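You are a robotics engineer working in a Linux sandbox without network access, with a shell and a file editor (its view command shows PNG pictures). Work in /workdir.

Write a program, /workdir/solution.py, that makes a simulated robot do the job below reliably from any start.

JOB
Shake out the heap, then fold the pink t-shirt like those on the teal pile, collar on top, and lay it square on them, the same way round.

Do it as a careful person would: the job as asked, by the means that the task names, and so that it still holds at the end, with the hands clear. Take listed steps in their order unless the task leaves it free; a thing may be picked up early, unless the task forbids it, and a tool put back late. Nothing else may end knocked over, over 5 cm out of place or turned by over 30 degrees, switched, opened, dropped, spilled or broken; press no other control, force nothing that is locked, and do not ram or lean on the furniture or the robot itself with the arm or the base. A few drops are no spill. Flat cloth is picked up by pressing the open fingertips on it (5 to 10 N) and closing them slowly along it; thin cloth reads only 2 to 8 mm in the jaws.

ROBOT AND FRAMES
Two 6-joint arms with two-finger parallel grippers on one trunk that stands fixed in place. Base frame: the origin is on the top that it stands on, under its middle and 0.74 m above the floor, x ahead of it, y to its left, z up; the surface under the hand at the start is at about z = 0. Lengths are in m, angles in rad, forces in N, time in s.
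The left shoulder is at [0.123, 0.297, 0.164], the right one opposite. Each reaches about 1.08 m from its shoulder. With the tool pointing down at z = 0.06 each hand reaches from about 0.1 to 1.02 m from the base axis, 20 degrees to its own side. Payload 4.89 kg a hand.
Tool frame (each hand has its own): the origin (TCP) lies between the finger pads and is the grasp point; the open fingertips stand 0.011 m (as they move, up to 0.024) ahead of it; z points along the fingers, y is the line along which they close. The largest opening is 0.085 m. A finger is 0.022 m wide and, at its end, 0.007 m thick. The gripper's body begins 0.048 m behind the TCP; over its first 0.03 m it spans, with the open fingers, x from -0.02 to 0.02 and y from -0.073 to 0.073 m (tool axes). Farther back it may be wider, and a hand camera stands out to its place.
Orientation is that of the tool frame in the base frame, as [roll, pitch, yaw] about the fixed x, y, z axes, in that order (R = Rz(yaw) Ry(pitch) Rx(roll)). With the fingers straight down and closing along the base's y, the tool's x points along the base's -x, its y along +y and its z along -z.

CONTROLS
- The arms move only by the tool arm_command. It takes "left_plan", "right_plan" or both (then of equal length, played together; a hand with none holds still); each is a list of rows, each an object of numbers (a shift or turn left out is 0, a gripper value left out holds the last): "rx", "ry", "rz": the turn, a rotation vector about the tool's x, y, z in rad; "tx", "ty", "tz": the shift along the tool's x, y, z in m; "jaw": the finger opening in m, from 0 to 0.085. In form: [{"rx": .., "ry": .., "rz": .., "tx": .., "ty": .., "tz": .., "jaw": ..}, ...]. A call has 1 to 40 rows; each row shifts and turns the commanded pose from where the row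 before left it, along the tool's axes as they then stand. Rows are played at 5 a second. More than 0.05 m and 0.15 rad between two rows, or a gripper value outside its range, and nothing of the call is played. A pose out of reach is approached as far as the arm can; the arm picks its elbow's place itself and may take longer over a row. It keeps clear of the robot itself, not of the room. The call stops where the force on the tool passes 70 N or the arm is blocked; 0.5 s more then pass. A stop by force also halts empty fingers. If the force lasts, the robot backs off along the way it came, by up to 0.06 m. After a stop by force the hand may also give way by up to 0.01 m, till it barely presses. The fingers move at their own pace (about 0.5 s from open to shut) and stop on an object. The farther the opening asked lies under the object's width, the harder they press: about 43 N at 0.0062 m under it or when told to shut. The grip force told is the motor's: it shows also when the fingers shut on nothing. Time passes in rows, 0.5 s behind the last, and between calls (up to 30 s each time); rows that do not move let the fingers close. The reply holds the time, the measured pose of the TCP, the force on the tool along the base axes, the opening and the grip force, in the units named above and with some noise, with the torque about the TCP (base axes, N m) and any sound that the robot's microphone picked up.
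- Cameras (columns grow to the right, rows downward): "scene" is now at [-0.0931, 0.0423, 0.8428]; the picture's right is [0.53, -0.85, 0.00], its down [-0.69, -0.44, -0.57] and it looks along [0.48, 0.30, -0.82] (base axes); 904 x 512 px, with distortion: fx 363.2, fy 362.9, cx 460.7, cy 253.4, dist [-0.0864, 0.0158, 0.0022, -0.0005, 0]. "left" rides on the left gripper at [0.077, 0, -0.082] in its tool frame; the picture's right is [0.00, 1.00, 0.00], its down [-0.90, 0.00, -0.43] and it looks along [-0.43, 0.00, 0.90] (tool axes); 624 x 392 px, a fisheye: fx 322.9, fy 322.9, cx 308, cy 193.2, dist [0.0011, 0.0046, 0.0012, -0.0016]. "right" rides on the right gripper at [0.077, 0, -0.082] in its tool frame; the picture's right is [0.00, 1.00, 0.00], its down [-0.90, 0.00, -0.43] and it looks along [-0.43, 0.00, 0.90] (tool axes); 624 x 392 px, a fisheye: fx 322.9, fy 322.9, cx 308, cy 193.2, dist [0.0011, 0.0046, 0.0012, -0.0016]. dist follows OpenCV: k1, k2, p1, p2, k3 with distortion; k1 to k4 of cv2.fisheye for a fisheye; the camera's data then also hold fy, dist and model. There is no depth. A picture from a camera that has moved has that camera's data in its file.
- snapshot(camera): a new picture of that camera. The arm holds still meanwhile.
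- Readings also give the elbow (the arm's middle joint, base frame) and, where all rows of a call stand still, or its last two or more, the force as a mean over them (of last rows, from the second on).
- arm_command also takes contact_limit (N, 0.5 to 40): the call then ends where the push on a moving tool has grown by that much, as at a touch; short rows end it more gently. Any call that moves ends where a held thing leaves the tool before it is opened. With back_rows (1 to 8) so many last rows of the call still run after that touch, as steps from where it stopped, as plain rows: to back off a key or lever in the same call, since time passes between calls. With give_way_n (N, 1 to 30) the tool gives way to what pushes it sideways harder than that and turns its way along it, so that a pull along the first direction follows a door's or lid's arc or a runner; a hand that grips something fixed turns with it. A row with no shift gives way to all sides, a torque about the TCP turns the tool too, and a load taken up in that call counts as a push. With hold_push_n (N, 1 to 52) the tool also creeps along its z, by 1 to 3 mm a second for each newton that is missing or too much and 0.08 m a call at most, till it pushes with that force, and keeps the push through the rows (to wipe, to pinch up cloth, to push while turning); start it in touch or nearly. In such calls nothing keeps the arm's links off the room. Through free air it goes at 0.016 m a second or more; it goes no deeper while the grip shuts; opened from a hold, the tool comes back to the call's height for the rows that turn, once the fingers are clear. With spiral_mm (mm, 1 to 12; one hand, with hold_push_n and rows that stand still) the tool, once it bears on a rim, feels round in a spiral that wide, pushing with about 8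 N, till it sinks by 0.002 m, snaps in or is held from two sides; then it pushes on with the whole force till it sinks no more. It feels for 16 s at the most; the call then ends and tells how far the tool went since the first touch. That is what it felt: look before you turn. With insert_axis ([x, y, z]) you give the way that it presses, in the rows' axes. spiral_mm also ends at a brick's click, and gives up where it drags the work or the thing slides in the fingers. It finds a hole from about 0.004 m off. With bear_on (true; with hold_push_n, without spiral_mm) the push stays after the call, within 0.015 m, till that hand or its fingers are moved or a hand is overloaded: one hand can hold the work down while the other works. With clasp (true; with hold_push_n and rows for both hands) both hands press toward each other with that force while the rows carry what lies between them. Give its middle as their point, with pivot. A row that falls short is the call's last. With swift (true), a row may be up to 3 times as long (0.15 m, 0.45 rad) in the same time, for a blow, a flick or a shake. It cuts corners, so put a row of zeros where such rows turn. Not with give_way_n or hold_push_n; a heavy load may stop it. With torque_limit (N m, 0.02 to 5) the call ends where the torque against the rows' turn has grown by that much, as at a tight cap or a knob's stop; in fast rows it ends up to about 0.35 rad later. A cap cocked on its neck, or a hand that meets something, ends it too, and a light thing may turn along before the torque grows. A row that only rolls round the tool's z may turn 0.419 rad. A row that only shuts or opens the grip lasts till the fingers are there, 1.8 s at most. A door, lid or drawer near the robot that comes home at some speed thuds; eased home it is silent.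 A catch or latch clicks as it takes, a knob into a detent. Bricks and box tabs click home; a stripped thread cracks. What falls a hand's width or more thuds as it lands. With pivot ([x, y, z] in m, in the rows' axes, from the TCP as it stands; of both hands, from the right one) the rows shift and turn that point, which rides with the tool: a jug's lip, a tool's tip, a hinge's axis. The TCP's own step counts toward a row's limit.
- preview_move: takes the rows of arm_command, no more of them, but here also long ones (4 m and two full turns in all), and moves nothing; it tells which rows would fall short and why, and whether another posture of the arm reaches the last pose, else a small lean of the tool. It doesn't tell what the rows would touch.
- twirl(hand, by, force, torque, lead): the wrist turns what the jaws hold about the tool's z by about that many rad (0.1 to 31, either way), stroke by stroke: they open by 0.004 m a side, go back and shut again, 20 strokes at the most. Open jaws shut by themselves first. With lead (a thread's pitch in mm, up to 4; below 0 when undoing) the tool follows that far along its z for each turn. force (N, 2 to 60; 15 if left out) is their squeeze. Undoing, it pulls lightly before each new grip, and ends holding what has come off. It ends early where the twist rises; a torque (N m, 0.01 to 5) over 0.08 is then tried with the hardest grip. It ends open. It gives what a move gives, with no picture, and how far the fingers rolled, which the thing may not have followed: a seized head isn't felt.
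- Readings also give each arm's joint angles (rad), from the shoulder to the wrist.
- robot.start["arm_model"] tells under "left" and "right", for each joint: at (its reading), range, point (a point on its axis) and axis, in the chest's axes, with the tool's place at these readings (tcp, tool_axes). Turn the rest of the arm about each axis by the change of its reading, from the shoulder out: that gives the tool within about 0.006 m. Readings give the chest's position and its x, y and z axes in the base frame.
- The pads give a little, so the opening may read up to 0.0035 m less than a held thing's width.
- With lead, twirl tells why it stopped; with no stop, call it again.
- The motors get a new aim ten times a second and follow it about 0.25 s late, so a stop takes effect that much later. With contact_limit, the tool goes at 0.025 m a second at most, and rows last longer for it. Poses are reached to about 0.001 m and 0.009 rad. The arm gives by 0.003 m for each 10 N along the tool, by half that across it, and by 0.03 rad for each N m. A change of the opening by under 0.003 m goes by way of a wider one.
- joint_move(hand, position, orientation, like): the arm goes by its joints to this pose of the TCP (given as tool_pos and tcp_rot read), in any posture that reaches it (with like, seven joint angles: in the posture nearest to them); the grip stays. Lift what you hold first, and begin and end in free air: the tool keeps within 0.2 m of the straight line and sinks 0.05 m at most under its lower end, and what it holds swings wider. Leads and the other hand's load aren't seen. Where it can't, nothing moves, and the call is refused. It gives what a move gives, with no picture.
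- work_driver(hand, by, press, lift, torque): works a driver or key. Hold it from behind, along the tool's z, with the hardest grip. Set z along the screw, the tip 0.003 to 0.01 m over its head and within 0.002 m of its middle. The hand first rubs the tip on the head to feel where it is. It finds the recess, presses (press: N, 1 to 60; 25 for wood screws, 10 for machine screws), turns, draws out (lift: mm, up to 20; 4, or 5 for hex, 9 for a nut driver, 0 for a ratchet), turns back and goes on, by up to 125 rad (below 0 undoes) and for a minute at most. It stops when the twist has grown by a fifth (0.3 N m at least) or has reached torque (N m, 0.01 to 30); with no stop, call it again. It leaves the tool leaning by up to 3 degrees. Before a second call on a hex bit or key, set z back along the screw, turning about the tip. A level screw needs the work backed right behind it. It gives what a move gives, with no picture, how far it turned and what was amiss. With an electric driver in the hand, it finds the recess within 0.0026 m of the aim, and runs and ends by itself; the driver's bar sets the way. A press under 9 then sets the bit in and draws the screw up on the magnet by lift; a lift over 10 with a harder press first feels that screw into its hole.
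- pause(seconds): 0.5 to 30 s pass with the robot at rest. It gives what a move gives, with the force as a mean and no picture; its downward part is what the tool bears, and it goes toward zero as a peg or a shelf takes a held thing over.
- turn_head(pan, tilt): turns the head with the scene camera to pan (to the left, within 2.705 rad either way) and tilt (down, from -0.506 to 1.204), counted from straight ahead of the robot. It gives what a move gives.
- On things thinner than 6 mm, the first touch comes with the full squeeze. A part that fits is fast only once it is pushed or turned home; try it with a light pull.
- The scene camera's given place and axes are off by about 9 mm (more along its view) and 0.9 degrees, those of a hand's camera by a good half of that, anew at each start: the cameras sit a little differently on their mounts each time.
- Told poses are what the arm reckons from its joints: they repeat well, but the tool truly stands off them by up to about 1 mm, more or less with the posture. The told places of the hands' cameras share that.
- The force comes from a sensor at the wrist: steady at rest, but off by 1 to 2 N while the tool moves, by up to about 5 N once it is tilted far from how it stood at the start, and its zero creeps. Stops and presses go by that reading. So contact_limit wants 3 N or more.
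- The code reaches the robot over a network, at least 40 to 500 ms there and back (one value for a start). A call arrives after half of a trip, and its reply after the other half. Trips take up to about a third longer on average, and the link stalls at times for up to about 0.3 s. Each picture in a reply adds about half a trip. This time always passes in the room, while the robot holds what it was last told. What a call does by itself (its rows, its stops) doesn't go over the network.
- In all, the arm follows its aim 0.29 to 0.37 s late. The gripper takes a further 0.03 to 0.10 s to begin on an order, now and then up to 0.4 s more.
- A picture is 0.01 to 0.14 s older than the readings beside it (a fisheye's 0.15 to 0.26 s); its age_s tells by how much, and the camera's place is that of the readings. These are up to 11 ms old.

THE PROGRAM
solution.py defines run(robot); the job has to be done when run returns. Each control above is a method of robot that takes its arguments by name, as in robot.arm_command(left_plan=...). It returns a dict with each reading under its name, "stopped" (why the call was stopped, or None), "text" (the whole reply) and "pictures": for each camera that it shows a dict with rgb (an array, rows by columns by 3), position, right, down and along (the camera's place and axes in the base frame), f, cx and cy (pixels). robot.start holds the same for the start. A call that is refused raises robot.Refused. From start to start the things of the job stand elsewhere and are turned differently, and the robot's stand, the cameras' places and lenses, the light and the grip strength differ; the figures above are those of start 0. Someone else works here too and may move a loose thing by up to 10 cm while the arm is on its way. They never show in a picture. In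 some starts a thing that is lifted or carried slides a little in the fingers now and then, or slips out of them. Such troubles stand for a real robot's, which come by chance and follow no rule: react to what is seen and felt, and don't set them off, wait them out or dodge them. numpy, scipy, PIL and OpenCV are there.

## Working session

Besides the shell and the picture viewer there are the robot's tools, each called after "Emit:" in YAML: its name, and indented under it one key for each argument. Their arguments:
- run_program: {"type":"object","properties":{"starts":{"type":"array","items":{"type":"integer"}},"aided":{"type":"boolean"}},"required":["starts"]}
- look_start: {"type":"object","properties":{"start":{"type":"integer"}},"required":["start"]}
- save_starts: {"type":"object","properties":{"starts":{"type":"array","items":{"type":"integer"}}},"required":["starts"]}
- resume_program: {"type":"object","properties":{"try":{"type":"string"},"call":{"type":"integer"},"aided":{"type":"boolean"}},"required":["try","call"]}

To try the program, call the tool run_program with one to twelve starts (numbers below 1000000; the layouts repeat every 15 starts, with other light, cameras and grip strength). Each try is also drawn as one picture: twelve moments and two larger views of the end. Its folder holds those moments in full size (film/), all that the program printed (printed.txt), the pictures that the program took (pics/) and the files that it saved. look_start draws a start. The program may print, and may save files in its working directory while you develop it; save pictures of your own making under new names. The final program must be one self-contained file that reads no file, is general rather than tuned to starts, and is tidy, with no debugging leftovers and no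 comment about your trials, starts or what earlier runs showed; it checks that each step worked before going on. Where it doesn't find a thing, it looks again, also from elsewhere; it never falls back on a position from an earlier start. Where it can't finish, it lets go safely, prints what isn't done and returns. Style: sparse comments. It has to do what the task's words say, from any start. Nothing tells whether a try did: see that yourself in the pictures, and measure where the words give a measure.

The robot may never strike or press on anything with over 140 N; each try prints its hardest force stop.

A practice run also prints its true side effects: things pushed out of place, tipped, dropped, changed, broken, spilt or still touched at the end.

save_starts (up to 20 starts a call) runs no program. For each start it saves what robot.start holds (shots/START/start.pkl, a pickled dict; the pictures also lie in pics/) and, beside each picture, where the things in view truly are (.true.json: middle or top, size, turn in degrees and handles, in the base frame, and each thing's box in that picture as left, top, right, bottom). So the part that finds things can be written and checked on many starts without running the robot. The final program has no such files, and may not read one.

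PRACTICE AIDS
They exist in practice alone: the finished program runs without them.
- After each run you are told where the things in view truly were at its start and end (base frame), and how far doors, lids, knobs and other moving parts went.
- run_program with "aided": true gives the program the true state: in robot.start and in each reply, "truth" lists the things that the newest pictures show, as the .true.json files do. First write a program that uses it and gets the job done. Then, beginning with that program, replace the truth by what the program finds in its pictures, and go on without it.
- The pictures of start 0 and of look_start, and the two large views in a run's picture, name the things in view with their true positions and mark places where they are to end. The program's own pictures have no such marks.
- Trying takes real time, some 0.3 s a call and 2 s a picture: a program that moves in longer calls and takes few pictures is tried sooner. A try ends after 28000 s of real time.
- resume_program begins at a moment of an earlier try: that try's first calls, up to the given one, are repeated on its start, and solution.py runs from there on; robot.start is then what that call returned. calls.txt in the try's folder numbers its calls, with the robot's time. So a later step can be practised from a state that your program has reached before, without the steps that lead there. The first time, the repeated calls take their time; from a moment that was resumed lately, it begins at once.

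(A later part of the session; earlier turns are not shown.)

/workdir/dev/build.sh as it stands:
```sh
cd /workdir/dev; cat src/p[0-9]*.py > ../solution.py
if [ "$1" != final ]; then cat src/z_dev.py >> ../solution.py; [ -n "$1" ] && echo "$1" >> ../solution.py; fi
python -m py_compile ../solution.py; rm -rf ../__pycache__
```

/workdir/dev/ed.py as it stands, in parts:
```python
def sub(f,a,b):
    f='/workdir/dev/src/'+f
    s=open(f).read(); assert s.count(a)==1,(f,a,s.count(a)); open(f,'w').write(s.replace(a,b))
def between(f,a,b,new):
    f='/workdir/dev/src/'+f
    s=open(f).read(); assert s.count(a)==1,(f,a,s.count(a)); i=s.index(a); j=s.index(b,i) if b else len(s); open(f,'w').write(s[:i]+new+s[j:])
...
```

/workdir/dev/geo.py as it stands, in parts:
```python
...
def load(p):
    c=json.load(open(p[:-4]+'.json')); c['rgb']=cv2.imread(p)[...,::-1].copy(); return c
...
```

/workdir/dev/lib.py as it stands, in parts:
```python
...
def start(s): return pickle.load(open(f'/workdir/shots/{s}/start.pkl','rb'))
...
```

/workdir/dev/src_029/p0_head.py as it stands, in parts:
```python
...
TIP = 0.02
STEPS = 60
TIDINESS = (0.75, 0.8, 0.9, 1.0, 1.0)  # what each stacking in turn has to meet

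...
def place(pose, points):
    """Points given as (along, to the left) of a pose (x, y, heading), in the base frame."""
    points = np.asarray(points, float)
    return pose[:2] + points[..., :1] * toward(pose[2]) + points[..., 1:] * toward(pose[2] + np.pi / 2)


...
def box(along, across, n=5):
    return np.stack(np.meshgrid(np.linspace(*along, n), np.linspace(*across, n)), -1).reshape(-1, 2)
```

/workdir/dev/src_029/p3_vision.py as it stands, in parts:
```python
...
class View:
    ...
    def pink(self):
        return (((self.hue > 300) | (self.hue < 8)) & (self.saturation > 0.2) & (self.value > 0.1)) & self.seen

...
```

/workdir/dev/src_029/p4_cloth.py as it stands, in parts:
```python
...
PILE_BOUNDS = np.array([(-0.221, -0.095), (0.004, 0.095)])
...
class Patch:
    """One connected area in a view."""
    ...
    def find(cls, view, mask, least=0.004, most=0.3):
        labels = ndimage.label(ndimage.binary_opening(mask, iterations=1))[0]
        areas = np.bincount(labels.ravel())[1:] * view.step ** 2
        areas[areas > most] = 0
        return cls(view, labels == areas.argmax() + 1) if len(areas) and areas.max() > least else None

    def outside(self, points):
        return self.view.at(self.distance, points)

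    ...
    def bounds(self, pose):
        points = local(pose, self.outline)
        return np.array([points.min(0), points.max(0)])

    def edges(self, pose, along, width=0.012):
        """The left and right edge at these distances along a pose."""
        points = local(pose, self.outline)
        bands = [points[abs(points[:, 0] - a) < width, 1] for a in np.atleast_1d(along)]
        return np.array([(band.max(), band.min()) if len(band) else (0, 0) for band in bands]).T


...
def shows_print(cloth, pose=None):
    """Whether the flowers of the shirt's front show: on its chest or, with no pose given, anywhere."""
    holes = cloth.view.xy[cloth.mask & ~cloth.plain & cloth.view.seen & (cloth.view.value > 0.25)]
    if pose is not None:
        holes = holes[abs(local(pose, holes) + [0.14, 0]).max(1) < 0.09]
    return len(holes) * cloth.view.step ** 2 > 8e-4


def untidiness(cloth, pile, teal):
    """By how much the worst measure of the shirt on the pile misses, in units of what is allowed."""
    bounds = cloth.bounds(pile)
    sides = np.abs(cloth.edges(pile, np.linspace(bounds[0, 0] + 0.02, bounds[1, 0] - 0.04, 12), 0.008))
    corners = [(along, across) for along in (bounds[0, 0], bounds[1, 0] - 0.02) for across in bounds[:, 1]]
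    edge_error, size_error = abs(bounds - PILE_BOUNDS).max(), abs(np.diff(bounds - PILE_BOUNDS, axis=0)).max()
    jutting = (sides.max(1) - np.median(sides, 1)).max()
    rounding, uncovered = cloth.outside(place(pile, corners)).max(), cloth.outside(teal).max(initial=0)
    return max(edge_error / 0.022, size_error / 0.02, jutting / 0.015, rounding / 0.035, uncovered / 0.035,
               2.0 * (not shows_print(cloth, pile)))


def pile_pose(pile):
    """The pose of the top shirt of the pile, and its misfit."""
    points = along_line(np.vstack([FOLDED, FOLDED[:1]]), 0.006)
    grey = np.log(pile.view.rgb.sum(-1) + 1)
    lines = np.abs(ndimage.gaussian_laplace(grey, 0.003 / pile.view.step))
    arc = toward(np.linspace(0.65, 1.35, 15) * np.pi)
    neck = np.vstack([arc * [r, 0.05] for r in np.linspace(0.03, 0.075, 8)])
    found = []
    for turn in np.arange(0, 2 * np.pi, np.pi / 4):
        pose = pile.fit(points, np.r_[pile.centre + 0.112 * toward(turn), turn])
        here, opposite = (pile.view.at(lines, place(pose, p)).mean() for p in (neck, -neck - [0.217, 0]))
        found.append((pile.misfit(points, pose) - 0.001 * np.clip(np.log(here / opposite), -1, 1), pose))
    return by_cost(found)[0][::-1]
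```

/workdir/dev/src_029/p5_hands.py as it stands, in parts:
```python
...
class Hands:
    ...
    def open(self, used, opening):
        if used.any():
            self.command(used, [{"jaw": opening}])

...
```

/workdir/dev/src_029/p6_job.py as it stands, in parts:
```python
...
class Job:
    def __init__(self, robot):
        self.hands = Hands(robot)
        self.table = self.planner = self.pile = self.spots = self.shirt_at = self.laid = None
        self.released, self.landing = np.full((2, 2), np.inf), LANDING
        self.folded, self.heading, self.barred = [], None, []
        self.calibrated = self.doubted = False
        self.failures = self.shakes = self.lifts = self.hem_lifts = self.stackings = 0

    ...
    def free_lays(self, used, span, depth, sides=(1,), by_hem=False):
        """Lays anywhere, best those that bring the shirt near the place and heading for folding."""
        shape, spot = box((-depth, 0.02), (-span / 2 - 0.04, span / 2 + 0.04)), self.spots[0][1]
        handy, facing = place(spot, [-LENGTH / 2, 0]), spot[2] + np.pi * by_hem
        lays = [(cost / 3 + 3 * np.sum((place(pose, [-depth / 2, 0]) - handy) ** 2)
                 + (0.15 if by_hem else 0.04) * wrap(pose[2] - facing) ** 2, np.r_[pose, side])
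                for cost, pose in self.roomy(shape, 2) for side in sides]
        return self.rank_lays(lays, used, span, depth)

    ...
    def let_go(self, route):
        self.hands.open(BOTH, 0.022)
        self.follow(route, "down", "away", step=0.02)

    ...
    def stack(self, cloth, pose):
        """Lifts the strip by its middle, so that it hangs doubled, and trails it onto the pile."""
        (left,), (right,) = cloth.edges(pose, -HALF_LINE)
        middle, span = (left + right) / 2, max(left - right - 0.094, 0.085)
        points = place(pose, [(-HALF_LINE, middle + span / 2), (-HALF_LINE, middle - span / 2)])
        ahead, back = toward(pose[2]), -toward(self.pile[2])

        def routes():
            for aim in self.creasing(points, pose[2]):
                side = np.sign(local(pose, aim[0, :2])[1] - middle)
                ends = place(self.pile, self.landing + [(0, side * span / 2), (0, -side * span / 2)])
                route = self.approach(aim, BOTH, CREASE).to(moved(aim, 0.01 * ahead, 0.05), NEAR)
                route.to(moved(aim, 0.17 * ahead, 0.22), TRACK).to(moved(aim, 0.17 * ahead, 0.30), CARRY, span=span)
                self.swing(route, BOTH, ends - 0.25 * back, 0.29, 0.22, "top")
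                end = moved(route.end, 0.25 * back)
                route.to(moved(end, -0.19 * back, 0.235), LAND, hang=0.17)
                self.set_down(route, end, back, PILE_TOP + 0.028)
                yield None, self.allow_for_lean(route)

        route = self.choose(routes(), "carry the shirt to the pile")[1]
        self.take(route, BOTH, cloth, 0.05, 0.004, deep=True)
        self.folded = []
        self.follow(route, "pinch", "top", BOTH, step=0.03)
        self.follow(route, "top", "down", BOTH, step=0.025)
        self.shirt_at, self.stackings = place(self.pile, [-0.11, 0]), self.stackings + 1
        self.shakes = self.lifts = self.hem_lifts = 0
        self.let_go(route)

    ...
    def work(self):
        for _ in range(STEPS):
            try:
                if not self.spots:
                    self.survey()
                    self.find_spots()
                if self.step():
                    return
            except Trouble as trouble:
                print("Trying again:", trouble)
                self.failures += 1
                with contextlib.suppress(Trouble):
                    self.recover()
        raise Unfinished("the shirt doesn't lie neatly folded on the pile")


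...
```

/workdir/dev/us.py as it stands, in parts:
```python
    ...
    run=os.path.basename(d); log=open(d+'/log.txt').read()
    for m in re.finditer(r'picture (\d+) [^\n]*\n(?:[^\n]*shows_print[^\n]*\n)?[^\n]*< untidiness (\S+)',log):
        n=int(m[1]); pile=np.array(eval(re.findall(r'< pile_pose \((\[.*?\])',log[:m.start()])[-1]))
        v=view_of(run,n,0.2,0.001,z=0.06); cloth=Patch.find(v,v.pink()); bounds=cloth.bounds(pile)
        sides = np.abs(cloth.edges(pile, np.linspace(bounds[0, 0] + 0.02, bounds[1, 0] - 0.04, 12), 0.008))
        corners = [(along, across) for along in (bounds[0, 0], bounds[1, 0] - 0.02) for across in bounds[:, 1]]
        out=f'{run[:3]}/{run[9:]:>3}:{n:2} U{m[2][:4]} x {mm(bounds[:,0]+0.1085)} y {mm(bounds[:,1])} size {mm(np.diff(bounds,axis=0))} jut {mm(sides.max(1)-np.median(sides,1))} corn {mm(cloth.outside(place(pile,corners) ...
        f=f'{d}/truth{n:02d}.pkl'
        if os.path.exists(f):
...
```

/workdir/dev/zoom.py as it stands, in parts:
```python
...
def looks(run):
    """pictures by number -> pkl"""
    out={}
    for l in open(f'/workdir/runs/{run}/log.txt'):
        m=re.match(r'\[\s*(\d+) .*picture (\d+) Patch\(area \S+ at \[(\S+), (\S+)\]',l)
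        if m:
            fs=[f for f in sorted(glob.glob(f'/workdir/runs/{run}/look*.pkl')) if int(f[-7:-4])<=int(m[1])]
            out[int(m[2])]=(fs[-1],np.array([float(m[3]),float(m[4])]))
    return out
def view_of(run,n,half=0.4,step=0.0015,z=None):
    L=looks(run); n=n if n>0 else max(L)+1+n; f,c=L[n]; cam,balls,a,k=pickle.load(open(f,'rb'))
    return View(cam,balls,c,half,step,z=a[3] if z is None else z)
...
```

```bash
cd /workdir/dev; LO=0 python us.py 029 2>&1 | cut -c1-220; python sm.py 029
```

```text
029/106: 9 U0.81 x -117  104 y -107   91 size  221  198 jut    1   11 corn   28   10    1    6 | W  193  170 y  -10    6 xb -106 -104 neck   97    3
029/106:18 U0.85 x -110  116 y  -99  101 size  226  200 jut    4   13 corn   27    8    9    5 | W  191  163 y   -0   12 xb -103 -101 neck  106   17
029/106:27 U0.91 x -108  113 y -101  104 size  222  205 jut    6   12 corn   33   14    6   10 | W  192  163 y   -3   13 xb -107  -99 neck  106    7
029/107: 9 U0.67 x -113  109 y -102  100 size  222  203 jut    6    5 corn   24   21    9    7 | W  194  171 y    7   -1 xb  -98 -105 neck  101   -2
029/108: 9 U0.45 x -116  107 y  -91  105 size  222  195 jut    7    2 corn   11   16    3    3 | W  185  171 y    7    6 xb -108 -102 neck   94    2
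029/110: 9 U0.77 x -106  112 y  -96   98 size  218  194 jut   11    7 corn   20   26    2    6 | W  182  157 y   -7   -4 xb  -99 -101 neck  103   -2
029/110:22 U0.81 x -125   95 y -101   87 size  220  188 jut    9    9 corn   22   17    1    8 | W  184  155 y  -10   -6 xb -115 -121 neck   84   -2
029/110:32 U0.73 x -102  113 y  -88   97 size  215  186 jut   10    6 corn   21   20    6    3 | W  176  156 y    8    2 xb  -85  -94 neck  108    1
029/111: 9 U0.72 x -119  110 y  -94  102 size  229  196 jut   11    4 corn   14   26   16    8 | W  166  171 y   19   -7 xb  -98 -110 neck   95    5
029/112: 9 U0.95 x -117  107 y -113   94 size  224  206 jut    5   14 corn   30   19    7    9 | W  196  158 y   -7    9 xb -116 -108 neck   94   -3
029/112:20 U1.46 x -113  111 y -112  107 size  224  220 jut   13   20 corn   43   29    9    3 | W  210  147 y   -2   20 xb -113  -99 neck   95   -0
029/112:29 U0.74 x -113  114 y  -98  101 size  226  199 jut    8    8 corn   26   25    1    5 | W  188  149 y   -0   -1 xb -106 -107 neck   99    8
029/113: 9 U0.44 x -114  116 y  -92   99 size  230  191 jut    6    3 corn   15   14   11   10 | W  158  165 y    6    2 xb  -94 -106 neck  104    5
029/114: 9 U0.86 x -114  106 y  -91  114 size  220  205 jut    9    9 corn   17   18    8    2 | W  188  169 y   16    8 xb -102 -107 neck   97    7
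029/114:21 U0.67 x -115  111 y -108   89 size  226  198 jut    4    9 corn   24   11    2    6 | W  193  167 y  -10   -4 xb -100 -107 neck  100    1
029/115: 9 U0.86 x -122  101 y -109   94 size  223  203 jut    3    6 corn   31   15   16    4 | W  201  168 y  -18   -2 xb -105 -112 neck   91   -4
029/115:22 U0.87 x -108  113 y -109   98 size  222  208 jut    5    6 corn   30   12   15   15 | W  180  177 y  -11    5 xb  -96  -89 neck  103   10
029/115:32 U0.68 x -110  114 y  -97  106 size  223  203 jut    3   10 corn   24   16    4    6 | W  193  164 y    4    8 xb  -98  -99 neck  103   11
029/116: 9 U0.69 x -108  114 y -100  102 size  223  201 jut    6   10 corn   20   19   14    3 | W  187  164 y    9    2 xb -102 -101 neck  109    5
029/118: 9 U0.49 x -109  116 y  -93  103 size  225  196 jut    7    5 corn   15   18    1    5 | W  185  167 y    5    4 xb -104 -102 neck  106    2
029/119: 9 U0.64 x -113  105 y  -96  107 size  217  203 jut    8    7 corn   19   22    4   13 | W  180  166 y    5   -4 xb -108 -118 neck   88    8
029_106: #1 #2 m12.2 CORNERS (3.9,2.8) s0.41 #3 #4 m2.7 HEM (3.9,3.6) s0.27 #5 m0.6 SIDE (4.5,4.5) #6 m0.8 SIDE (4.5,4.5) #7 m0.5 #8 STACK (6.4,6.4) #9 U0.81 UNSTACK (3.6,3.1) (3.6,6.4) s0.11 #10 m4.5 CORNERS (1.7,1.7) s0.47 #11 m2.9 CORNERS (3.1,2.8) s0.50 #12 m3.1 CORNERS (3.9,4.5) s0.47 #13 m2.8 HEM (3.9,3.6) s0.27 #14 m0.5 SIDE (4.5,4.8) #15 m0.6 SIDE (3.6,4.5) #16 m0.6 #17 STACK (7.3,5.6) #18 U0.86 UNSTACK (3.9,7.3) s0.11 #19 m4.6 CORNERS (3.6,1.1) (3.6,3.6) s0.44 #20 m4.8 CORNERS (5.3,3.6) s0.48 #21 m2.8 CORNERS (2.0,5.9) s0.47 #22 m3.0 HEM (3.9,3.9) s0.26 #23 m0.6 SIDE (4.5,4.5) #24 m0.7 SIDE (3.9,4.5) #25 m0.4 #26 STACK (5.9,6.7) #27 U0.91 UNSTACK (2.8,3.6) (3.6,3.6) s0.12 #28 m3.9 CORNERS (2.0,0.0) (2.0,1.7) s0.46 #29 m3.2 CORNERS (3.1,3.1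) s0.50 #30 m2.8 CORNERS (2.5,3.6) s0.47 #31 m3.0 HEM (2.8,3.9) (4.8,3.9) s0.27 #32 m0.6 SIDE (4.8,8.1) #33 m0.6 SIDE (4.5,4.5)
029_107: #1 #2 m12.2 CORNERS (6.4,2.8) s0.40 #3 #4 m2.7 HEM (3.9,5.3) s0.28 #5 m0.6 SIDE (6.7,6.7) #6 m0.6 SIDE (6.4,7.3) #7 m0.3 #8 STACK (7.6,6.7) #9 U0.67
029_108: #1 #2 m11.8 CORNERS (0.0,2.4) (2.1,2.4) s0.41 #3 #4 m2.6 HEM (6.0,4.5) s0.27 #5 m0.9 SIDE (3.6,5.7) #6 m0.6 SIDE (6.9,6.3) #7 m0.3 #8 STACK (8.4,6.3) #9 U0.46
029_110: #1 #2 m12.6 CORNERS (1.5,4.0) s0.42 #3 #4 m2.7 HEM (3.6,4.0) s0.26 #5 m0.5 SIDE (4.4,4.7) #6 m0.7 SIDE (3.2,4.7) #7 m0.4 #8 STACK (7.2,7.2) #9 U0.78 UNSTACK (4.7,4.0) s0.11 #10 m4.3 CORNERS noway noway noway noway ONE (4.4,29.6) #11 m8.4 CORNERS (2.9,7.2) s0.42 #12 m4.9 HEM (4.4,4.7) s0.31 #13 m2.9 CORNERS (5.1,2.5) s0.50 #14 m3.2 CORNERS (3.6,2.5) s0.42 #15 m3.1 CORNERS (6.5,3.6) s0.48 #16 m3.9 CORNERS (1.5,3.2) s0.45 #17 m3.0 HEM (4.0,3.6) s0.27 #18 m0.5 SIDE (4.7,4.0) #19 m0.6 SIDE (3.2,3.2) #20 m0.4 #21 STACK (7.6,8.0) #22 U0.82 UNSTACK (3.6,4.0) s0.11 #23 m3.8 CORNERS noway noway (2.5,6.5) s0.46 #24 m3.6 CORNERS (2.9,2.9) s0.38 #25 m1.2 HEM (4.7,3.6) s0.26 #26 m0.7 CORNERS (4.0,4.0) s0.41 #27 m2.8 HEM (3.6,3.2) (3.6,3.2) (3.6,3.2) s0.26 #28 m0.4 SIDE (4.4,6.1) #29 m0.3 SIDE (4.7,4.4) #30 m0.5 #31 STACK (8.0,7.6) #32 U0.74
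029_111: #1 #2 m11.7 CORNERS (3.2,2.4) s0.44 #3 #4 m2.7 HEM (6.1,6.1) s0.27 #5 m0.8 SIDE (6.4,3.5) #6 m0.3 SIDE (6.4,6.7) #7 m0.5 #8 STACK (6.7,8.0) #9 U0.72
029_112: #1 #2 m12.2 CORNERS (2.5,6.5) s0.39 #3 #4 m2.7 HEM (4.7,4.0) s0.27 #5 m0.5 SIDE (6.7,6.0) #6 m0.5 SIDE (6.7,6.5) #7 m0.4 #8 STACK (7.5,8.5) #9 U0.95 UNSTACK (4.5,6.7) s0.11 #10 m7.0 CORNERS (6.0,3.2) s0.39 #11 m2.3 CORNERS (5.3,4.5) s0.50 #12 m3.0 CORNERS (3.2,3.2) s0.45 #13 m3.1 HEM (4.0,3.5) s0.27 #14 m0.4 CORNERS (3.2,3.5) s0.38 #15 m3.4 HEM (4.7,6.5) s0.26 #16 m0.6 SIDE (6.0,6.7) #17 m0.7 SIDE (3.5,6.5) #18 m0.4 #19 STACK (8.0,8.8) #20 U1.47 UNSTACK (6.0,3.2) (5.3,8.5) !ped out of the fingers! RECOVER #21 m8.4 CORNERS (7.5,3.2) s0.43 #22 m2.9 CORNERS (4.7,3.2) s0.47 #23 m2.9 CORNERS (4.7,8.5) s0.42 #24 m2.8 HEM (6.5,6.7) s0.27 #25 m0.5 SIDE (6.5,5.3) #26 m0.5 SIDE (3.2,3.5) #27 m0.4 #28 STACK (8.8,6.5) #29 U0.74
029_113: #1 #2 m11.9 CORNERS (3.2,4.0) s0.41 #3 #4 m2.9 HEM (2.3,3.6) (3.2,3.6) (7.2,3.6) s0.27 #5 m0.5 SIDE (3.6,3.2) #6 m0.6 SIDE (6.0,6.8) #7 m0.3 #8 STACK (8.8,8.1) #9 U0.44
029_114: #1 #2 m11.9 CORNERS (4.0,2.9) s0.41 #3 #4 m2.8 HEM (3.5,3.5) s0.26 #5 m0.6 SIDE (4.0,6.7) #6 m0.6 SIDE (6.4,6.4) #7 m0.4 #8 STACK (8.0,7.2) #9 U0.86 UNSTACK (6.1,6.1) s0.11 #10 m4.5 CORNERS (4.8,0.0) (4.8,0.0) (4.8,6.7) s0.44 #11 m2.2 CORNERS (4.5,3.2) s0.41 #12 m2.5 CORNERS (5.6,4.5) s0.50 #13 m2.9 CORNERS (5.1,5.1) s0.46 #14 m2.7 HEM (5.1,4.8) s0.27 #15 m0.5 CORNERS (5.1,4.8) s0.36 #16 m3.0 HEM (5.1,4.0) s0.27 #17 m0.6 SIDE (6.1,6.4) #18 m0.6 SIDE (6.7,6.1) #19 m0.4 #20 STACK (8.0,8.3) #21 U0.68
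029_115: #1 #2 m12.1 CORNERS (2.3,5.6) s0.47 #3 #4 m2.9 HEM (2.3,4.3) (3.3,4.0) (3.6,4.3) s0.27 #5 m0.5 SIDE (5.0,5.6) #6 m0.7 SIDE (5.6,5.9) #7 m0.4 #8 STACK (7.3,7.6) #9 U0.86 UNSTACK (4.0,4.0) s0.11 #10 m3.8 CORNERS (2.3,4.0) s0.44 #11 m3.0 CORNERS (3.3,3.3) s0.40 #12 m1.4 CORNERS (3.6,2.3) s0.27 #13 m2.7 HEM (7.6,6.9) s0.23 #14 m2.7 CORNERS (4.0,2.0) s0.41 #15 m2.8 CORNERS (2.3,7.3) s0.41 #16 m1.3 CORNERS (3.3,3.6) s0.31 #17 m3.2 HEM (4.0,4.3) s0.26 #18 m0.7 SIDE (5.6,5.3) #19 m0.5 SIDE (5.9,5.0) #20 m0.4 #21 STACK (7.3,6.9) #22 U0.88 UNSTACK (7.6,5.0) s0.10 #23 m5.7 CORNERS (7.6,3.6) s0.42 #24 m3.0 HEM (5.0,3.6) s0.31 #25 m2.9 CORNERS (5.3,2.3) s0.45 #26 m2.8 CORNERS (4.0,2.0) s0.46 #27 m3.1 HEM (3.3,4.0) (5.0,4.0) s0.26 #28 m0.5 SIDE (5.6,5.6) #29 m0.5 SIDE (6.3,5.6) #30 m0.4 #31 STACK (7.9,7.3) #32 U0.69
029_116: #1 #2 m12.1 CORNERS (3.2,1.9) s0.42 #3 #4 m2.8 HEM (4.0,4.0) s0.26 #5 m0.6 SIDE (5.3,6.7) #6 m0.4 SIDE (6.7,5.6) #7 m0.3 #8 STACK (7.9,7.2) #9 U0.70
029_118: #1 #2 m12.2 CORNERS (1.6,4.5) s0.42 #3 #4 m2.8 HEM (4.5,4.0) s0.26 #5 m0.6 SIDE (3.5,5.1) #6 m0.6 SIDE (6.1,3.2) #7 m0.4 #8 STACK (7.2,7.2) #9 U0.50
029_119: #1 #2 m11.9 CORNERS (2.4,5.7) s0.41 #3 #4 m2.7 HEM (3.6,3.6) s0.27 #5 m0.5 SIDE (3.6,3.9) #6 m0.7 SIDE (5.7,6.0) #7 m0.4 #8 STACK (7.2,6.3) #9 U0.65
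```

```bash
cd /workdir/runs; python -c "
import pickle
for r,n in (('029_start113','09'),('029_start107','09'),('029_start112','20')):
  for t in pickle.load(open(f'{r}/truth{n}.pkl','rb')): print(t)
  print()
"; cat /workdir/dev/mock.py
```

```text
{'name': 'pink t-shirt', 'centre': [0.015, -0.187, 0.058], 'corners': [[-0.085, -0.106, 0.055], [-0.071, -0.271, 0.075], [0.127, -0.26, 0.067], [0.116, -0.102, 0.071]], 'top_z': 0.084, 'own_corners': [[0.096, -0.145, 0.071], [0.091, -0.228, 0.05], [0.06, -0.156, 0.075], [0.057, -0.215, 0.049]], 'lies_open': 0.26, 'neck': [0.126, -0.182, 0.043]}
{'name': 'folded teal t-shirt', 'centre': [0.022, -0.189, 0.031], 'size': [0.189, 0.229, 0.021], 'yaw': -89.0, 'tilt': 0, 'foot_top_z': [0.021, 0.042]}
{'name': 'folded teal t-shirt', 'centre': [0.032, -0.185, 0.01], 'size': [0.189, 0.229, 0.021], 'yaw': -91.0, 'tilt': 0, 'foot_top_z': [-0.002, 0.022]}

{'name': 'pink t-shirt', 'centre': [0.053, -0.19, 0.056], 'corners': [[-0.047, -0.11, 0.054], [-0.031, -0.28, 0.048], [0.163, -0.274, 0.068], [0.14, -0.081, 0.048]], 'top_z': 0.08, 'own_corners': [[0.148, -0.159, 0.045], [0.124, -0.241, 0.044], [0.108, -0.153, 0.057], [0.093, -0.203, 0.051]], 'lies_open': 0.28, 'neck': [0.163, -0.186, 0.043]}
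{'name': 'folded teal t-shirt', 'centre': [0.062, -0.189, 0.031], 'size': [0.189, 0.229, 0.021], 'yaw': -87.0, 'tilt': 0, 'foot_top_z': [0.021, 0.042]}
{'name': 'folded teal t-shirt', 'centre': [0.072, -0.183, 0.01], 'size': [0.189, 0.229, 0.021], 'yaw': -90.0, 'tilt': 0, 'foot_top_z': [-0.002, 0.022]}

{'name': 'pink t-shirt', 'centre': [0.347, -0.016, 0.055], 'corners': [[0.387, 0.108, 0.065], [0.207, 0.021, 0.05], [0.33, -0.15, 0.043], [0.473, -0.012, 0.051]], 'top_z': 0.076, 'own_corners': [[0.314, -0.134, 0.042], [0.264, -0.051, 0.051], [0.301, -0.076, 0.062], [0.293, -0.041, 0.054]], 'lies_open': 0.28, 'neck': [0.265, -0.069, 0.043]}
{'name': 'folded teal t-shirt', 'centre': [0.337, -0.007, 0.031], 'size': [0.189, 0.229, 0.021], 'yaw': 131.0, 'tilt': 0, 'foot_top_z': [0.021, 0.042]}
{'name': 'folded teal t-shirt', 'centre': [0.329, -0.013, 0.01], 'size': [0.189, 0.229, 0.021], 'yaw': 128.0, 'tilt': 0, 'foot_top_z': [-0.002, 0.022]}

import sys,os,glob,pickle,json,time
import numpy as np
S0=int(sys.argv[1]); d=f'/tmp/mock{S0}'; os.makedirs(d,exist_ok=True); os.system(f'rm -f {d}/*'); os.chdir(d)
sys.path.insert(0,'/workdir/dev')
for f in sorted(glob.glob('/workdir/dev/src/p[0-9]*.py'))+['/workdir/dev/src/z_dev.py']: exec(compile(open(f).read(),f,'exec'))
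from geo import load
PILES={0:(0.129,-0.173,-0.165),1:(0.106,-0.208,-0.34),2:(0.064,-0.188,0.039),3:(0.163,-0.192,-0.175),4:(0.115,-0.205,0.055),5:(-0.026,-0.183,0.03),6:(0.162,-0.21,0.065),7:(0.333,0.004,-2.45),8:(0.021,-0.188,0.014),
 9:(0.098,-0.195,0.159),10:(0.037,-0.174,-0.204),11:(0.263,0.037,-2.881),12:(0.275,0.031,-2.124),13:(0.087,-0.183,-0.229),14:(0.269,0.061,-2.581)}
rng=np.random.default_rng(int(sys.argv[2]) if len(sys.argv)>2 else 0)
class Mock:
    class Refused(Exception): pass
    def __init__(s):
        s.start=pickle.load(open(f'/workdir/shots/{S0}/start.pkl','rb'))
        s.pose={a:(np.array(s.start[a+'_tool_pos']),Rotation.from_euler('xyz',s.start[a+'_tcp_rot']).as_matrix()) for a in SIDES}
        s.gap={a:0.085 for a in SIDES}; s.clock=0; s.pan=0
        p=np.array(PILES[S0]); s.pile=np.r_[place(p,[0.108,0]),p[2]]
        s.cloth=None; s.front=None; s.z=0.005
    def reply(s,**k):
        r={'stopped':None,'text':'','clock':s.clock,'pictures':{}}
        for a in SIDES:
            r[a+'_tool_pos']=s.pose[a][0]; r[a+'_tcp_rot']=Rotation.from_matrix(s.pose[a][1]).as_euler('xyz'); r[a+'_finger_gap']=s.gap[a]; r[a+'_force']=[0,0,0]
        return {**r,**k}
    def turn_head(s,pan,tilt): s.pan=pan; return s.reply()
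    def preview_move(s,**k): return {'text':'every row is in reach'}
    def snapshot(s,camera):
        if camera=='scene':
            return s.reply(pictures={'scene':load(f'/workdir/runs/{ {6:"019",9:"020",13:"020"}.get(S0,"013")}_start{S0}/pics/{int(round(s.pan))*2+6:03d}_scene.png')})
        if s.cloth is None:
            s.cloth=place(np.r_[_S['job'].shirt_at,rng.uniform(0,6.3)],[(0.15,0.02),(0.06,0.08),(-0.03,0.1),(-0.14,0.03),(-0.14,-0.02),(-0.02,-0.1),(0.07,-0.07),(0.15,-0.02)])
        p,R=s.pose[camera]
        c=dict(position=p+R@[0.077,0,-0.082],right=R@[0,1,0],down=R@unit(np.array([-0.9,0,-0.43])),along=R@unit(np.array([-0.43,0,0.9])),f=322.9,fy=322.9,cx=308,cy=193,dist=[0,0,0,0],model='fisheye')
        im=np.zeros((392,624,3),np.uint8)+np.uint8([190,150,95])
        def fill(poly,z,col):
            q=along_line(np.vstack([poly,poly[:1]]),0.005); uv=project(c,np.c_[q,np.full(len(q),z)]); uv=uv[uv[:,0]>-1e4]
            if len(uv)>2: cv2.fillPoly(im,[np.int32(uv*16)],col,cv2.LINE_AA,4)
        fill(place(s.pile,FOLDED),PILE_TOP,(40,140,140))
        ring=toward(np.linspace(0.6,1.4,12)*np.pi); fill(place(s.pile,np.vstack([ring*0.055,ring[::-1]*0.05])),PILE_TOP,(20,100,100))
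        fill(s.cloth,s.z,(220,90,150))
        if s.front is not None: fill(place(s.front,toward(np.linspace(0,6.3,9))*0.025+[-0.14,0]),s.z,(240,240,240))
        c['rgb']=im
        return s.reply(pictures={camera:c})
    def arm_command(s,left_plan=None,right_plan=None,swift=False,hold_push_n=None,contact_limit=None,**k):
        for a,plan in zip(SIDES,(left_plan,right_plan)):
            if not plan: continue
            assert len(plan)<=40
            p,R=s.pose[a]
            for r in plan:
                t=np.array([r.get(k,0) for k in('tx','ty','tz')]); w=np.array([r.get(k,0) for k in('rx','ry','rz')])
                assert np.linalg.norm(t)<=0.05*(1+2*swift) and np.linalg.norm(w)<=0.15*(1+2*swift),(t,w)
                p,R=p+R@t,R@Rotation.from_rotvec(w).as_matrix()
                if 'jaw' in r: s.gap[a]=r['jaw'] or (0.004 if p[2]<0.1 else 0)
            if hold_push_n: p=p+R[:,2]*0.012
            s.pose[a]=p,R
        s.clock+=len(left_plan or right_plan)*0.2+0.7
        return s.reply()
    def pause(s,seconds): s.clock+=seconds; return s.reply()
robot=Mock()
FULL=SHIRT.copy()
robot.face=bool(int(os.environ.get('FACE',1))); robot.hem=False
@_hook(Job,'lift_hem')
def _(f,self,*a):
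    robot.hem=True
    try: f(self,*a)
    finally: robot.hem=False
@_hook(Job,'take')
def _(f,self,route,used,cloth,*a,**k):
    g=route.states[route.marks['pinch']][:,:2]
    robot.left=np.sign(np.sin(heading(g[0]-g[1])-heading(g.mean(0)-cloth.centre)))
    f(self,route,used,cloth,*a,**k)
@_hook(Job,'put_down')
def _(f,self,*a,**k):
    f(self,*a,**k)
    lay=self.laid; robot.face^=bool(lay[3]!=robot.left)
    if robot.hem: pose=np.r_[place(lay,[0.015-LENGTH,0]),lay[2]+np.pi]; robot.cloth=place(pose,FULL); robot.pose_true=pose
    else: pose=np.r_[place(lay,[0.13,0]),lay[2]]; robot.cloth=place(pose,mirrored([(-0.11,0.24),(-0.17,0.2),(-0.19,0.154),(-LENGTH,0.154)]))
    robot.front=pose if robot.face else None
    _log('MOCK lay',pose,'hem',robot.hem,'same',lay[3]==robot.left,'front',robot.face)
@_hook(Job,'fold_side')
def _(f,self,cloth,pose,side,*a,**k):
    f(self,cloth,pose,side,*a,**k)
    q=local(robot.pose_true,robot.cloth); q=with_folds(q,[side]); robot.cloth=place(robot.pose_true,q)
@_hook(Job,'stack')
def _(f,self,*a,**k):
    f(self,*a,**k)
    robot.cloth=place(robot.pile,FOLDED); robot.front=robot.pile; robot.z=0.055
if os.environ.get('WHY'):
    src=open('/workdir/dev/why.py').read(); exec(src[src.index('NAMES=[]'):src.index('class R:')])
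    @_hook(Planner,'plan')
    def _(f,self,route,*a):
        r=f(self,route,*a)
        if not r and len(route.knots)>1: _log('WHY',str(a),why(self,route))
        return r
STEPS=int(os.environ.get('STEPS',8))
if os.environ.get('EXTRA'): exec(open(os.environ['EXTRA']).read()); sys.exit()
t=time.time(); run(robot); print(S0,'cpu',round(time.time()-t),'lifts',_S['job'].shakes)
```

View /tmp/a.png

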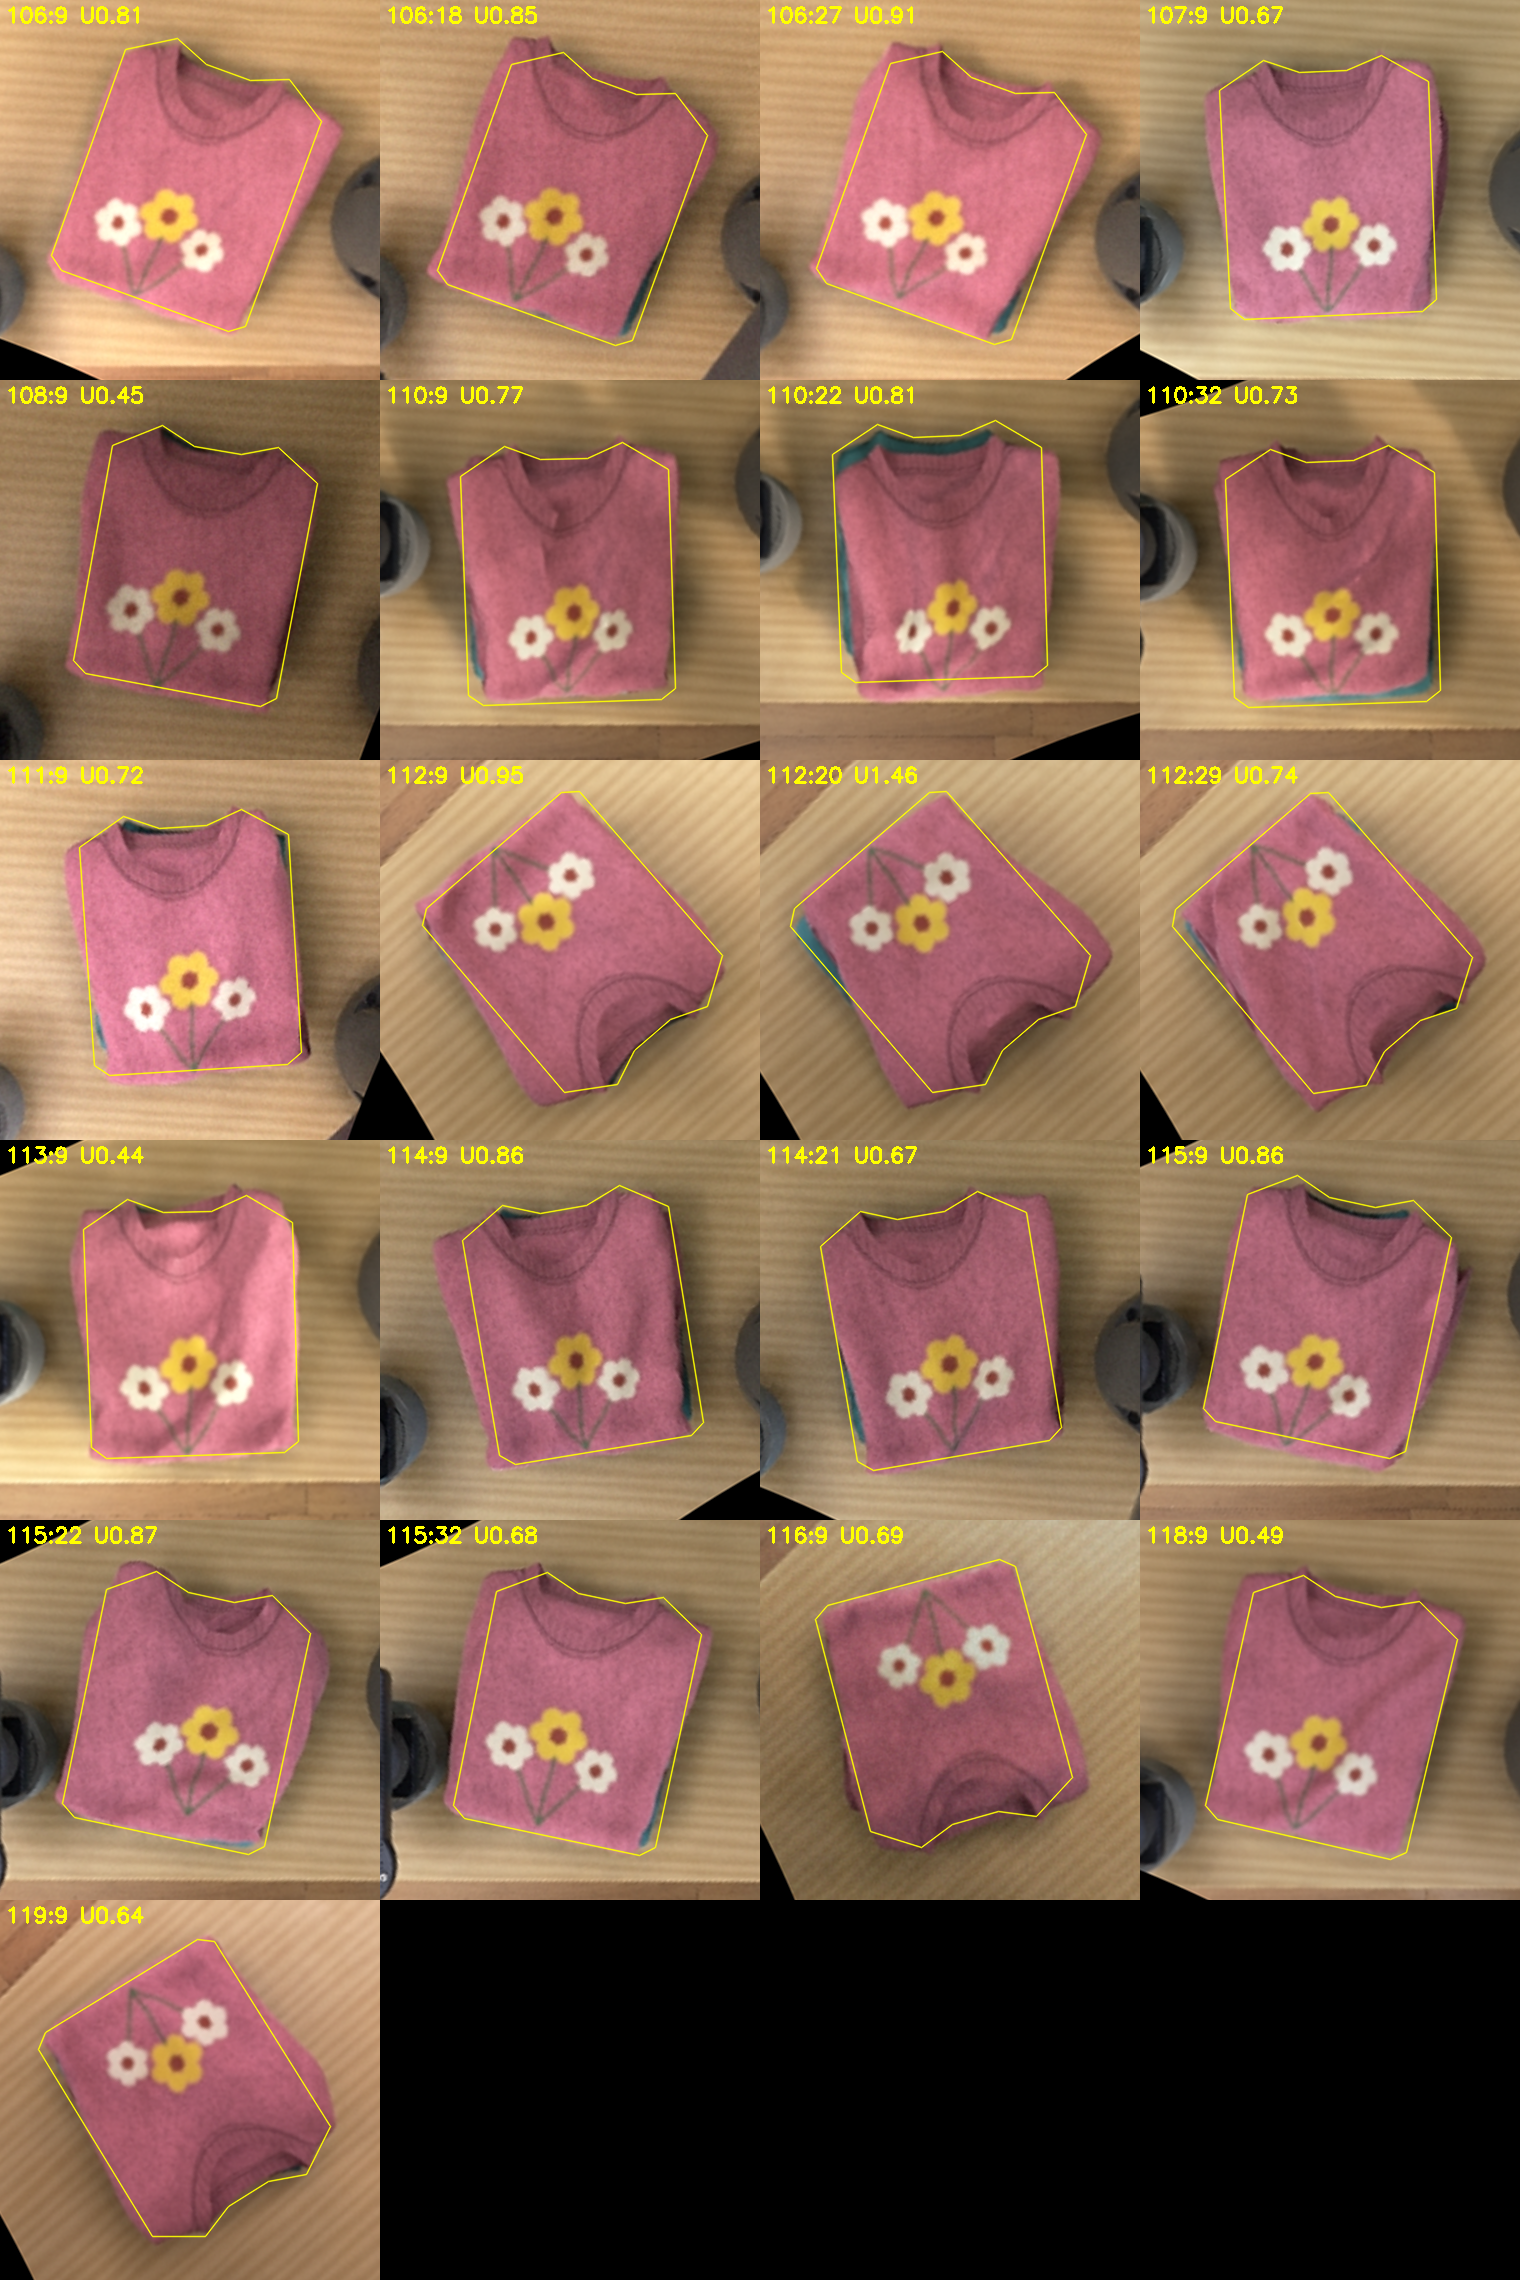

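```bash
cd /workdir/dev; cat > /tmp/e.py <<'EOF'
from ed import *
sub('p0_head.py','''STEPS = 60
TIDINESS = (0.75, 0.8, 0.9, 1.0, 1.0)  # what each stacking in turn has to meet''','''STEPS = 35  # how many looks and moves may lead up to one stacking
TIDINESS = (0.8, 0.85, 0.9, 1.0, 1.0)  # what each stacking in turn has to meet''')
sub(C,'''    edge_error, size_error = abs(bounds - PILE_BOUNDS).max(), abs(np.diff(bounds - PILE_BOUNDS, axis=0)).max()
    jutting =''','''    edge_error = max(abs(bounds - PILE_BOUNDS).max(), abs(sides - PILE_BOUNDS[1, 1]).max() - 0.003)
    size_error = abs(np.diff(bounds - PILE_BOUNDS, axis=0)).max()
    jutting =''')
sub(J,'''        self.failures = self.shakes = self.lifts = self.hem_lifts = self.stackings = 0''','''        self.steps = self.failures = self.shakes = self.lifts = self.hem_lifts = self.stackings = 0''')
sub(J,'''        self.shakes = self.lifts = self.hem_lifts = 0
        self.let_go(route)''','''        self.steps = self.shakes = self.lifts = self.hem_lifts = 0
        self.let_go(route)''')
sub(J,'''        for _ in range(STEPS):
            try:''','''        while self.steps < STEPS:
            self.steps += 1
            try:''')
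sub(J,'''            except Trouble as trouble:''','''            except (Trouble, ValueError) as trouble:''')
sub(J,'''        shape, spot = box((-depth, 0.02), (-span / 2 - 0.04, span / 2 + 0.04)), self.spots[0][1]
''','''        trail = depth if used.all() else depth + 0.12
        shape, spot = box((-trail, 0.02), (-span / 2 - 0.04, span / 2 + 0.04)), self.spots[0][1]
''')
EOF
python - < /tmp/e.py; cat > /tmp/inner.py <<'EOF'
import sys; sys.path.insert(0,'/workdir/dev')
from zoom import *
import os
for d in sorted(glob.glob(f'/workdir/runs/029*')):
    run=os.path.basename(d); log=open(d+'/log.txt').read()
    for m in re.finditer(r'picture (\d+) [^\n]*\n(?:[^\n]*shows_print[^\n]*\n)?[^\n]*< untidiness (\S+)',log):
        n=int(m[1]); pile=np.array(eval(re.findall(r'< pile_pose \((\[.*?\])',log[:m.start()])[-1]))
        v=view_of(run,n,0.3,0.0015,z=0.06); cloth=Patch.find(v,v.pink()); bounds=cloth.bounds(pile)
        sides = np.abs(cloth.edges(pile, np.linspace(bounds[0, 0] + 0.02, bounds[1, 0] - 0.04, 12), 0.008))
        print(run,n,m[2],'min sides',(sides.min(1)*1000).round(),'newU',round(untidiness(cloth,pile,np.zeros((0,2))),2))
EOF
python /tmp/inner.py; cat zoom.py
```

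```text
029_start106 9 0.8139 min sides [88. 82.] newU 0.81
029_start106 18 0.8565 min sides [93. 76.] newU 0.88
029_start106 27 0.9113 min sides [92. 72.] newU 0.91
029_start107 9 0.6719 min sides [84. 83.] newU 0.66
029_start108 9 0.4568 min sides [93. 81.] newU 0.51
029_start110 9 0.7793 min sides [74. 80.] newU 0.83
029_start110 22 0.8168 min sides [72. 82.] newU 0.89
029_start110 32 0.7370 min sides [78. 77.] newU 0.7
029_start111 9 0.7233 min sides [76. 81.] newU 0.73
029_start112 9 0.9546 min sides [80. 87.] newU 0.94
029_start112 20 1.4681 min sides [84. 74.] newU 1.43
029_start112 29 0.7412 min sides [80. 74.] newU 0.8
029_start113 9 0.4439 min sides [84. 83.] newU 0.41
029_start114 9 0.8634 min sides [96. 75.] newU 0.87
029_start114 21 0.6776 min sides [78. 88.] newU 0.68
029_start115 9 0.8627 min sides [87. 85.] newU 0.86
029_start115 22 0.8790 min sides [92. 83.] newU 0.87
029_start115 32 0.6863 min sides [96. 76.] newU 0.73
029_start116 9 0.6982 min sides [85. 82.] newU 0.71
029_start118 9 0.4993 min sides [86. 81.] newU 0.52
029_start119 9 0.6451 min sides [88. 80.] newU 0.66
from why import *
from sheet import sheet,lab
import re
def looks(run):
    """pictures by number -> pkl"""
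    out={}
    for l in open(f'/workdir/runs/{run}/log.txt'):
        m=re.match(r'\[\s*(\d+) .*picture (\d+) Patch\(area \S+ at \[(\S+), (\S+)\]',l)
        if m:
            fs=[f for f in sorted(glob.glob(f'/workdir/runs/{run}/look*.pkl')) if int(f[-7:-4])<=int(m[1])]
            out[int(m[2])]=(fs[-1],np.array([float(m[3]),float(m[4])]))
    return out
def view_of(run,n,half=0.4,step=0.0015,z=None):
    L=looks(run); n=n if n>0 else max(L)+1+n; f,c=L[n]; cam,balls,a,k=pickle.load(open(f,'rb'))
    return View(cam,balls,c,half,step,z=a[3] if z is None else z)
def show(v): return np.ascontiguousarray(np.clip(v.rgb,0,255).astype(np.uint8)[::-1,::-1])
def px(view,p):
    n=view.xy.shape[0]; c=(np.asarray(p)-view.origin)/view.step
    return np.int32(np.round(np.stack([n-1-c[...,1],n-1-c[...,0]],-1)))
if __name__=='__main__':
    size,cols=int(sys.argv[1]),int(sys.argv[2]); ims=[]
    for a in sys.argv[3:]:
        run,ns=a.split(':')
        for n in ns.split(','):
            v=view_of(run,int(n)); P=Patch.find(v,v.pink())
            half=0.16 if P is None or P.area<0.052 else 0.26
            v=view_of(run,int(n),half,2*half/size); im=show(v)
            if half<0.2:
                pl=[l for l in open(f'/workdir/runs/{run}/log.txt') if '< pile_pose' in l]
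                if pl:
                    p=np.array(eval(re.search(r'\((\[.*?\])',pl[-1])[1])); cv2.polylines(im,[px(v,place(p,FOLDED))],True,(255,255,0),1,cv2.LINE_AA)
            ims.append(lab(im,run.split('start')[1]+':'+n))
    sheet(ims,cols)
```

```bash
cd /workdir/dev; cat > /tmp/e.py <<'EOF'
from ed import *
between(C,'''    edge_error = max(abs''','''def pile_pose''','''    edge_error, size_error = abs(bounds - PILE_BOUNDS).max(), abs(np.diff(bounds - PILE_BOUNDS, axis=0)).max()
    jutting, narrowing = (sides.max(1) - np.median(sides, 1)).max(), PILE_BOUNDS[1, 1] - sides.min()
    rounding, uncovered = cloth.outside(place(pile, corners)).max(), cloth.outside(teal).max(initial=0)
    return max(edge_error / 0.022, size_error / 0.02, jutting / 0.015, narrowing / 0.025, rounding / 0.035,
               uncovered / 0.035, 2.0 * (not shows_print(cloth, pile)))


''')
sub('p0_head.py','''STEPS = 35  # how many looks and moves may lead up to one stacking''','''STEPS = 35  # how many steps may lead up to one stacking''')
EOF
python - < /tmp/e.py; python /tmp/inner.py | awk '{print $1,$2,$3,$NF}' | paste - - -; time FACE=0 STEPS=12 sh mocks.sh 0 1 2 3 4 5 6 7 8 9 10 11 12 13 14
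```

```text
029_start106 9 0.8139 0.81	029_start106 18 0.8565 0.88	029_start106 27 0.9113 0.92
029_start107 9 0.6719 0.66	029_start108 9 0.4568 0.56	029_start110 9 0.7793 0.85
029_start110 22 0.8168 0.9	029_start110 32 0.7370 0.73	029_start111 9 0.7233 0.74
029_start112 9 0.9546 0.94	029_start112 20 1.4681 1.43	029_start112 29 0.7412 0.82
029_start113 9 0.4439 0.46	029_start114 9 0.8634 0.87	029_start114 21 0.6776 0.7
029_start115 9 0.8627 0.86	029_start115 22 0.8790 0.87	029_start115 32 0.6863 0.76
029_start116 9 0.6982 0.71	029_start118 9 0.4993 0.55	029_start119 9 0.6451 0.66
== 0: 0 cpu 22 lifts 0|The shirt lies folded on the pile.|
== 1: 1 cpu 23 lifts 0|The shirt lies folded on the pile.|
== 2: 2 cpu 25 lifts 0|The shirt lies folded on the pile.|
== 3: 3 cpu 23 lifts 0|The shirt lies folded on the pile.|
== 4: 4 cpu 29 lifts 0|The shirt lies folded on the pile.|
== 5: 5 cpu 25 lifts 0|The shirt lies folded on the pile.|
== 6: 6 cpu 23 lifts 0|The shirt lies folded on the pile.|
== 7: 7 cpu 19 lifts 0|The shirt lies folded on the pile.|
== 8: 8 cpu 23 lifts 0|The shirt lies folded on the pile.|
== 9: 9 cpu 18 lifts 0|The shirt lies folded on the pile.|
== 10: 10 cpu 24 lifts 0|The shirt lies folded on the pile.|
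== 11: 11 cpu 20 lifts 0|The shirt lies folded on the pile.|
== 12: 12 cpu 19 lifts 0|The shirt lies folded on the pile.|
== 13: 13 cpu 18 lifts 0|The shirt lies folded on the pile.|
== 14: 14 cpu 21 lifts 0|The shirt lies folded on the pile.|
real	3m0.824s
user	5m25.457s
sys	0m4.595s
```

```bash
cd /workdir/dev; rm -rf src_031; cp -r src src_031; sh build.sh final; wc -l ../solution.py; grep -n "open(\|pickle\|truth\|print(" ../solution.py; python -m pyflakes ../solution.py 2>&1 | head; awk 'length>120' ../solution.py | wc -l
```

```text
1491 ../solution.py
590:    return min(found, key=lambda f: f[0] - 0.5 * shows_print(cloth, f[1]))[::-1]
618:def shows_print(cloth, pose=None):
635:               uncovered / 0.035, 2.0 * (not shows_print(cloth, pile)))
752:    def open(self, used, opening):
865:        self.hands.open(np.arange(2) == i, 0.085)
1058:                self.hands.open(poor, opening + wider)
1178:        self.hands.open(used, 0.03)
1272:        front_up = shows_print(cloth)
1289:        return misfit < allowed and shows_print(cloth, pose) and hem_shortfall(cloth, pose) < 0.015 * allowed
1293:        nearly = misfit < 1.6 and shows_print(cloth, pose) and hem_shortfall(cloth, pose) < 0.02 and self.hem_lifts < 3
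1336:        self.hands.open(BOTH, 0.022)
1426:                    self.hands.open(~used, 0.03)
1428:        self.hands.open(BOTH, 0.03)
1479:                print("Trying again:", trouble)
1489:        print("The shirt lies folded on the pile.")
1491:        print("Not done:", reason)
python3.13: No module named pyflakes
0
```

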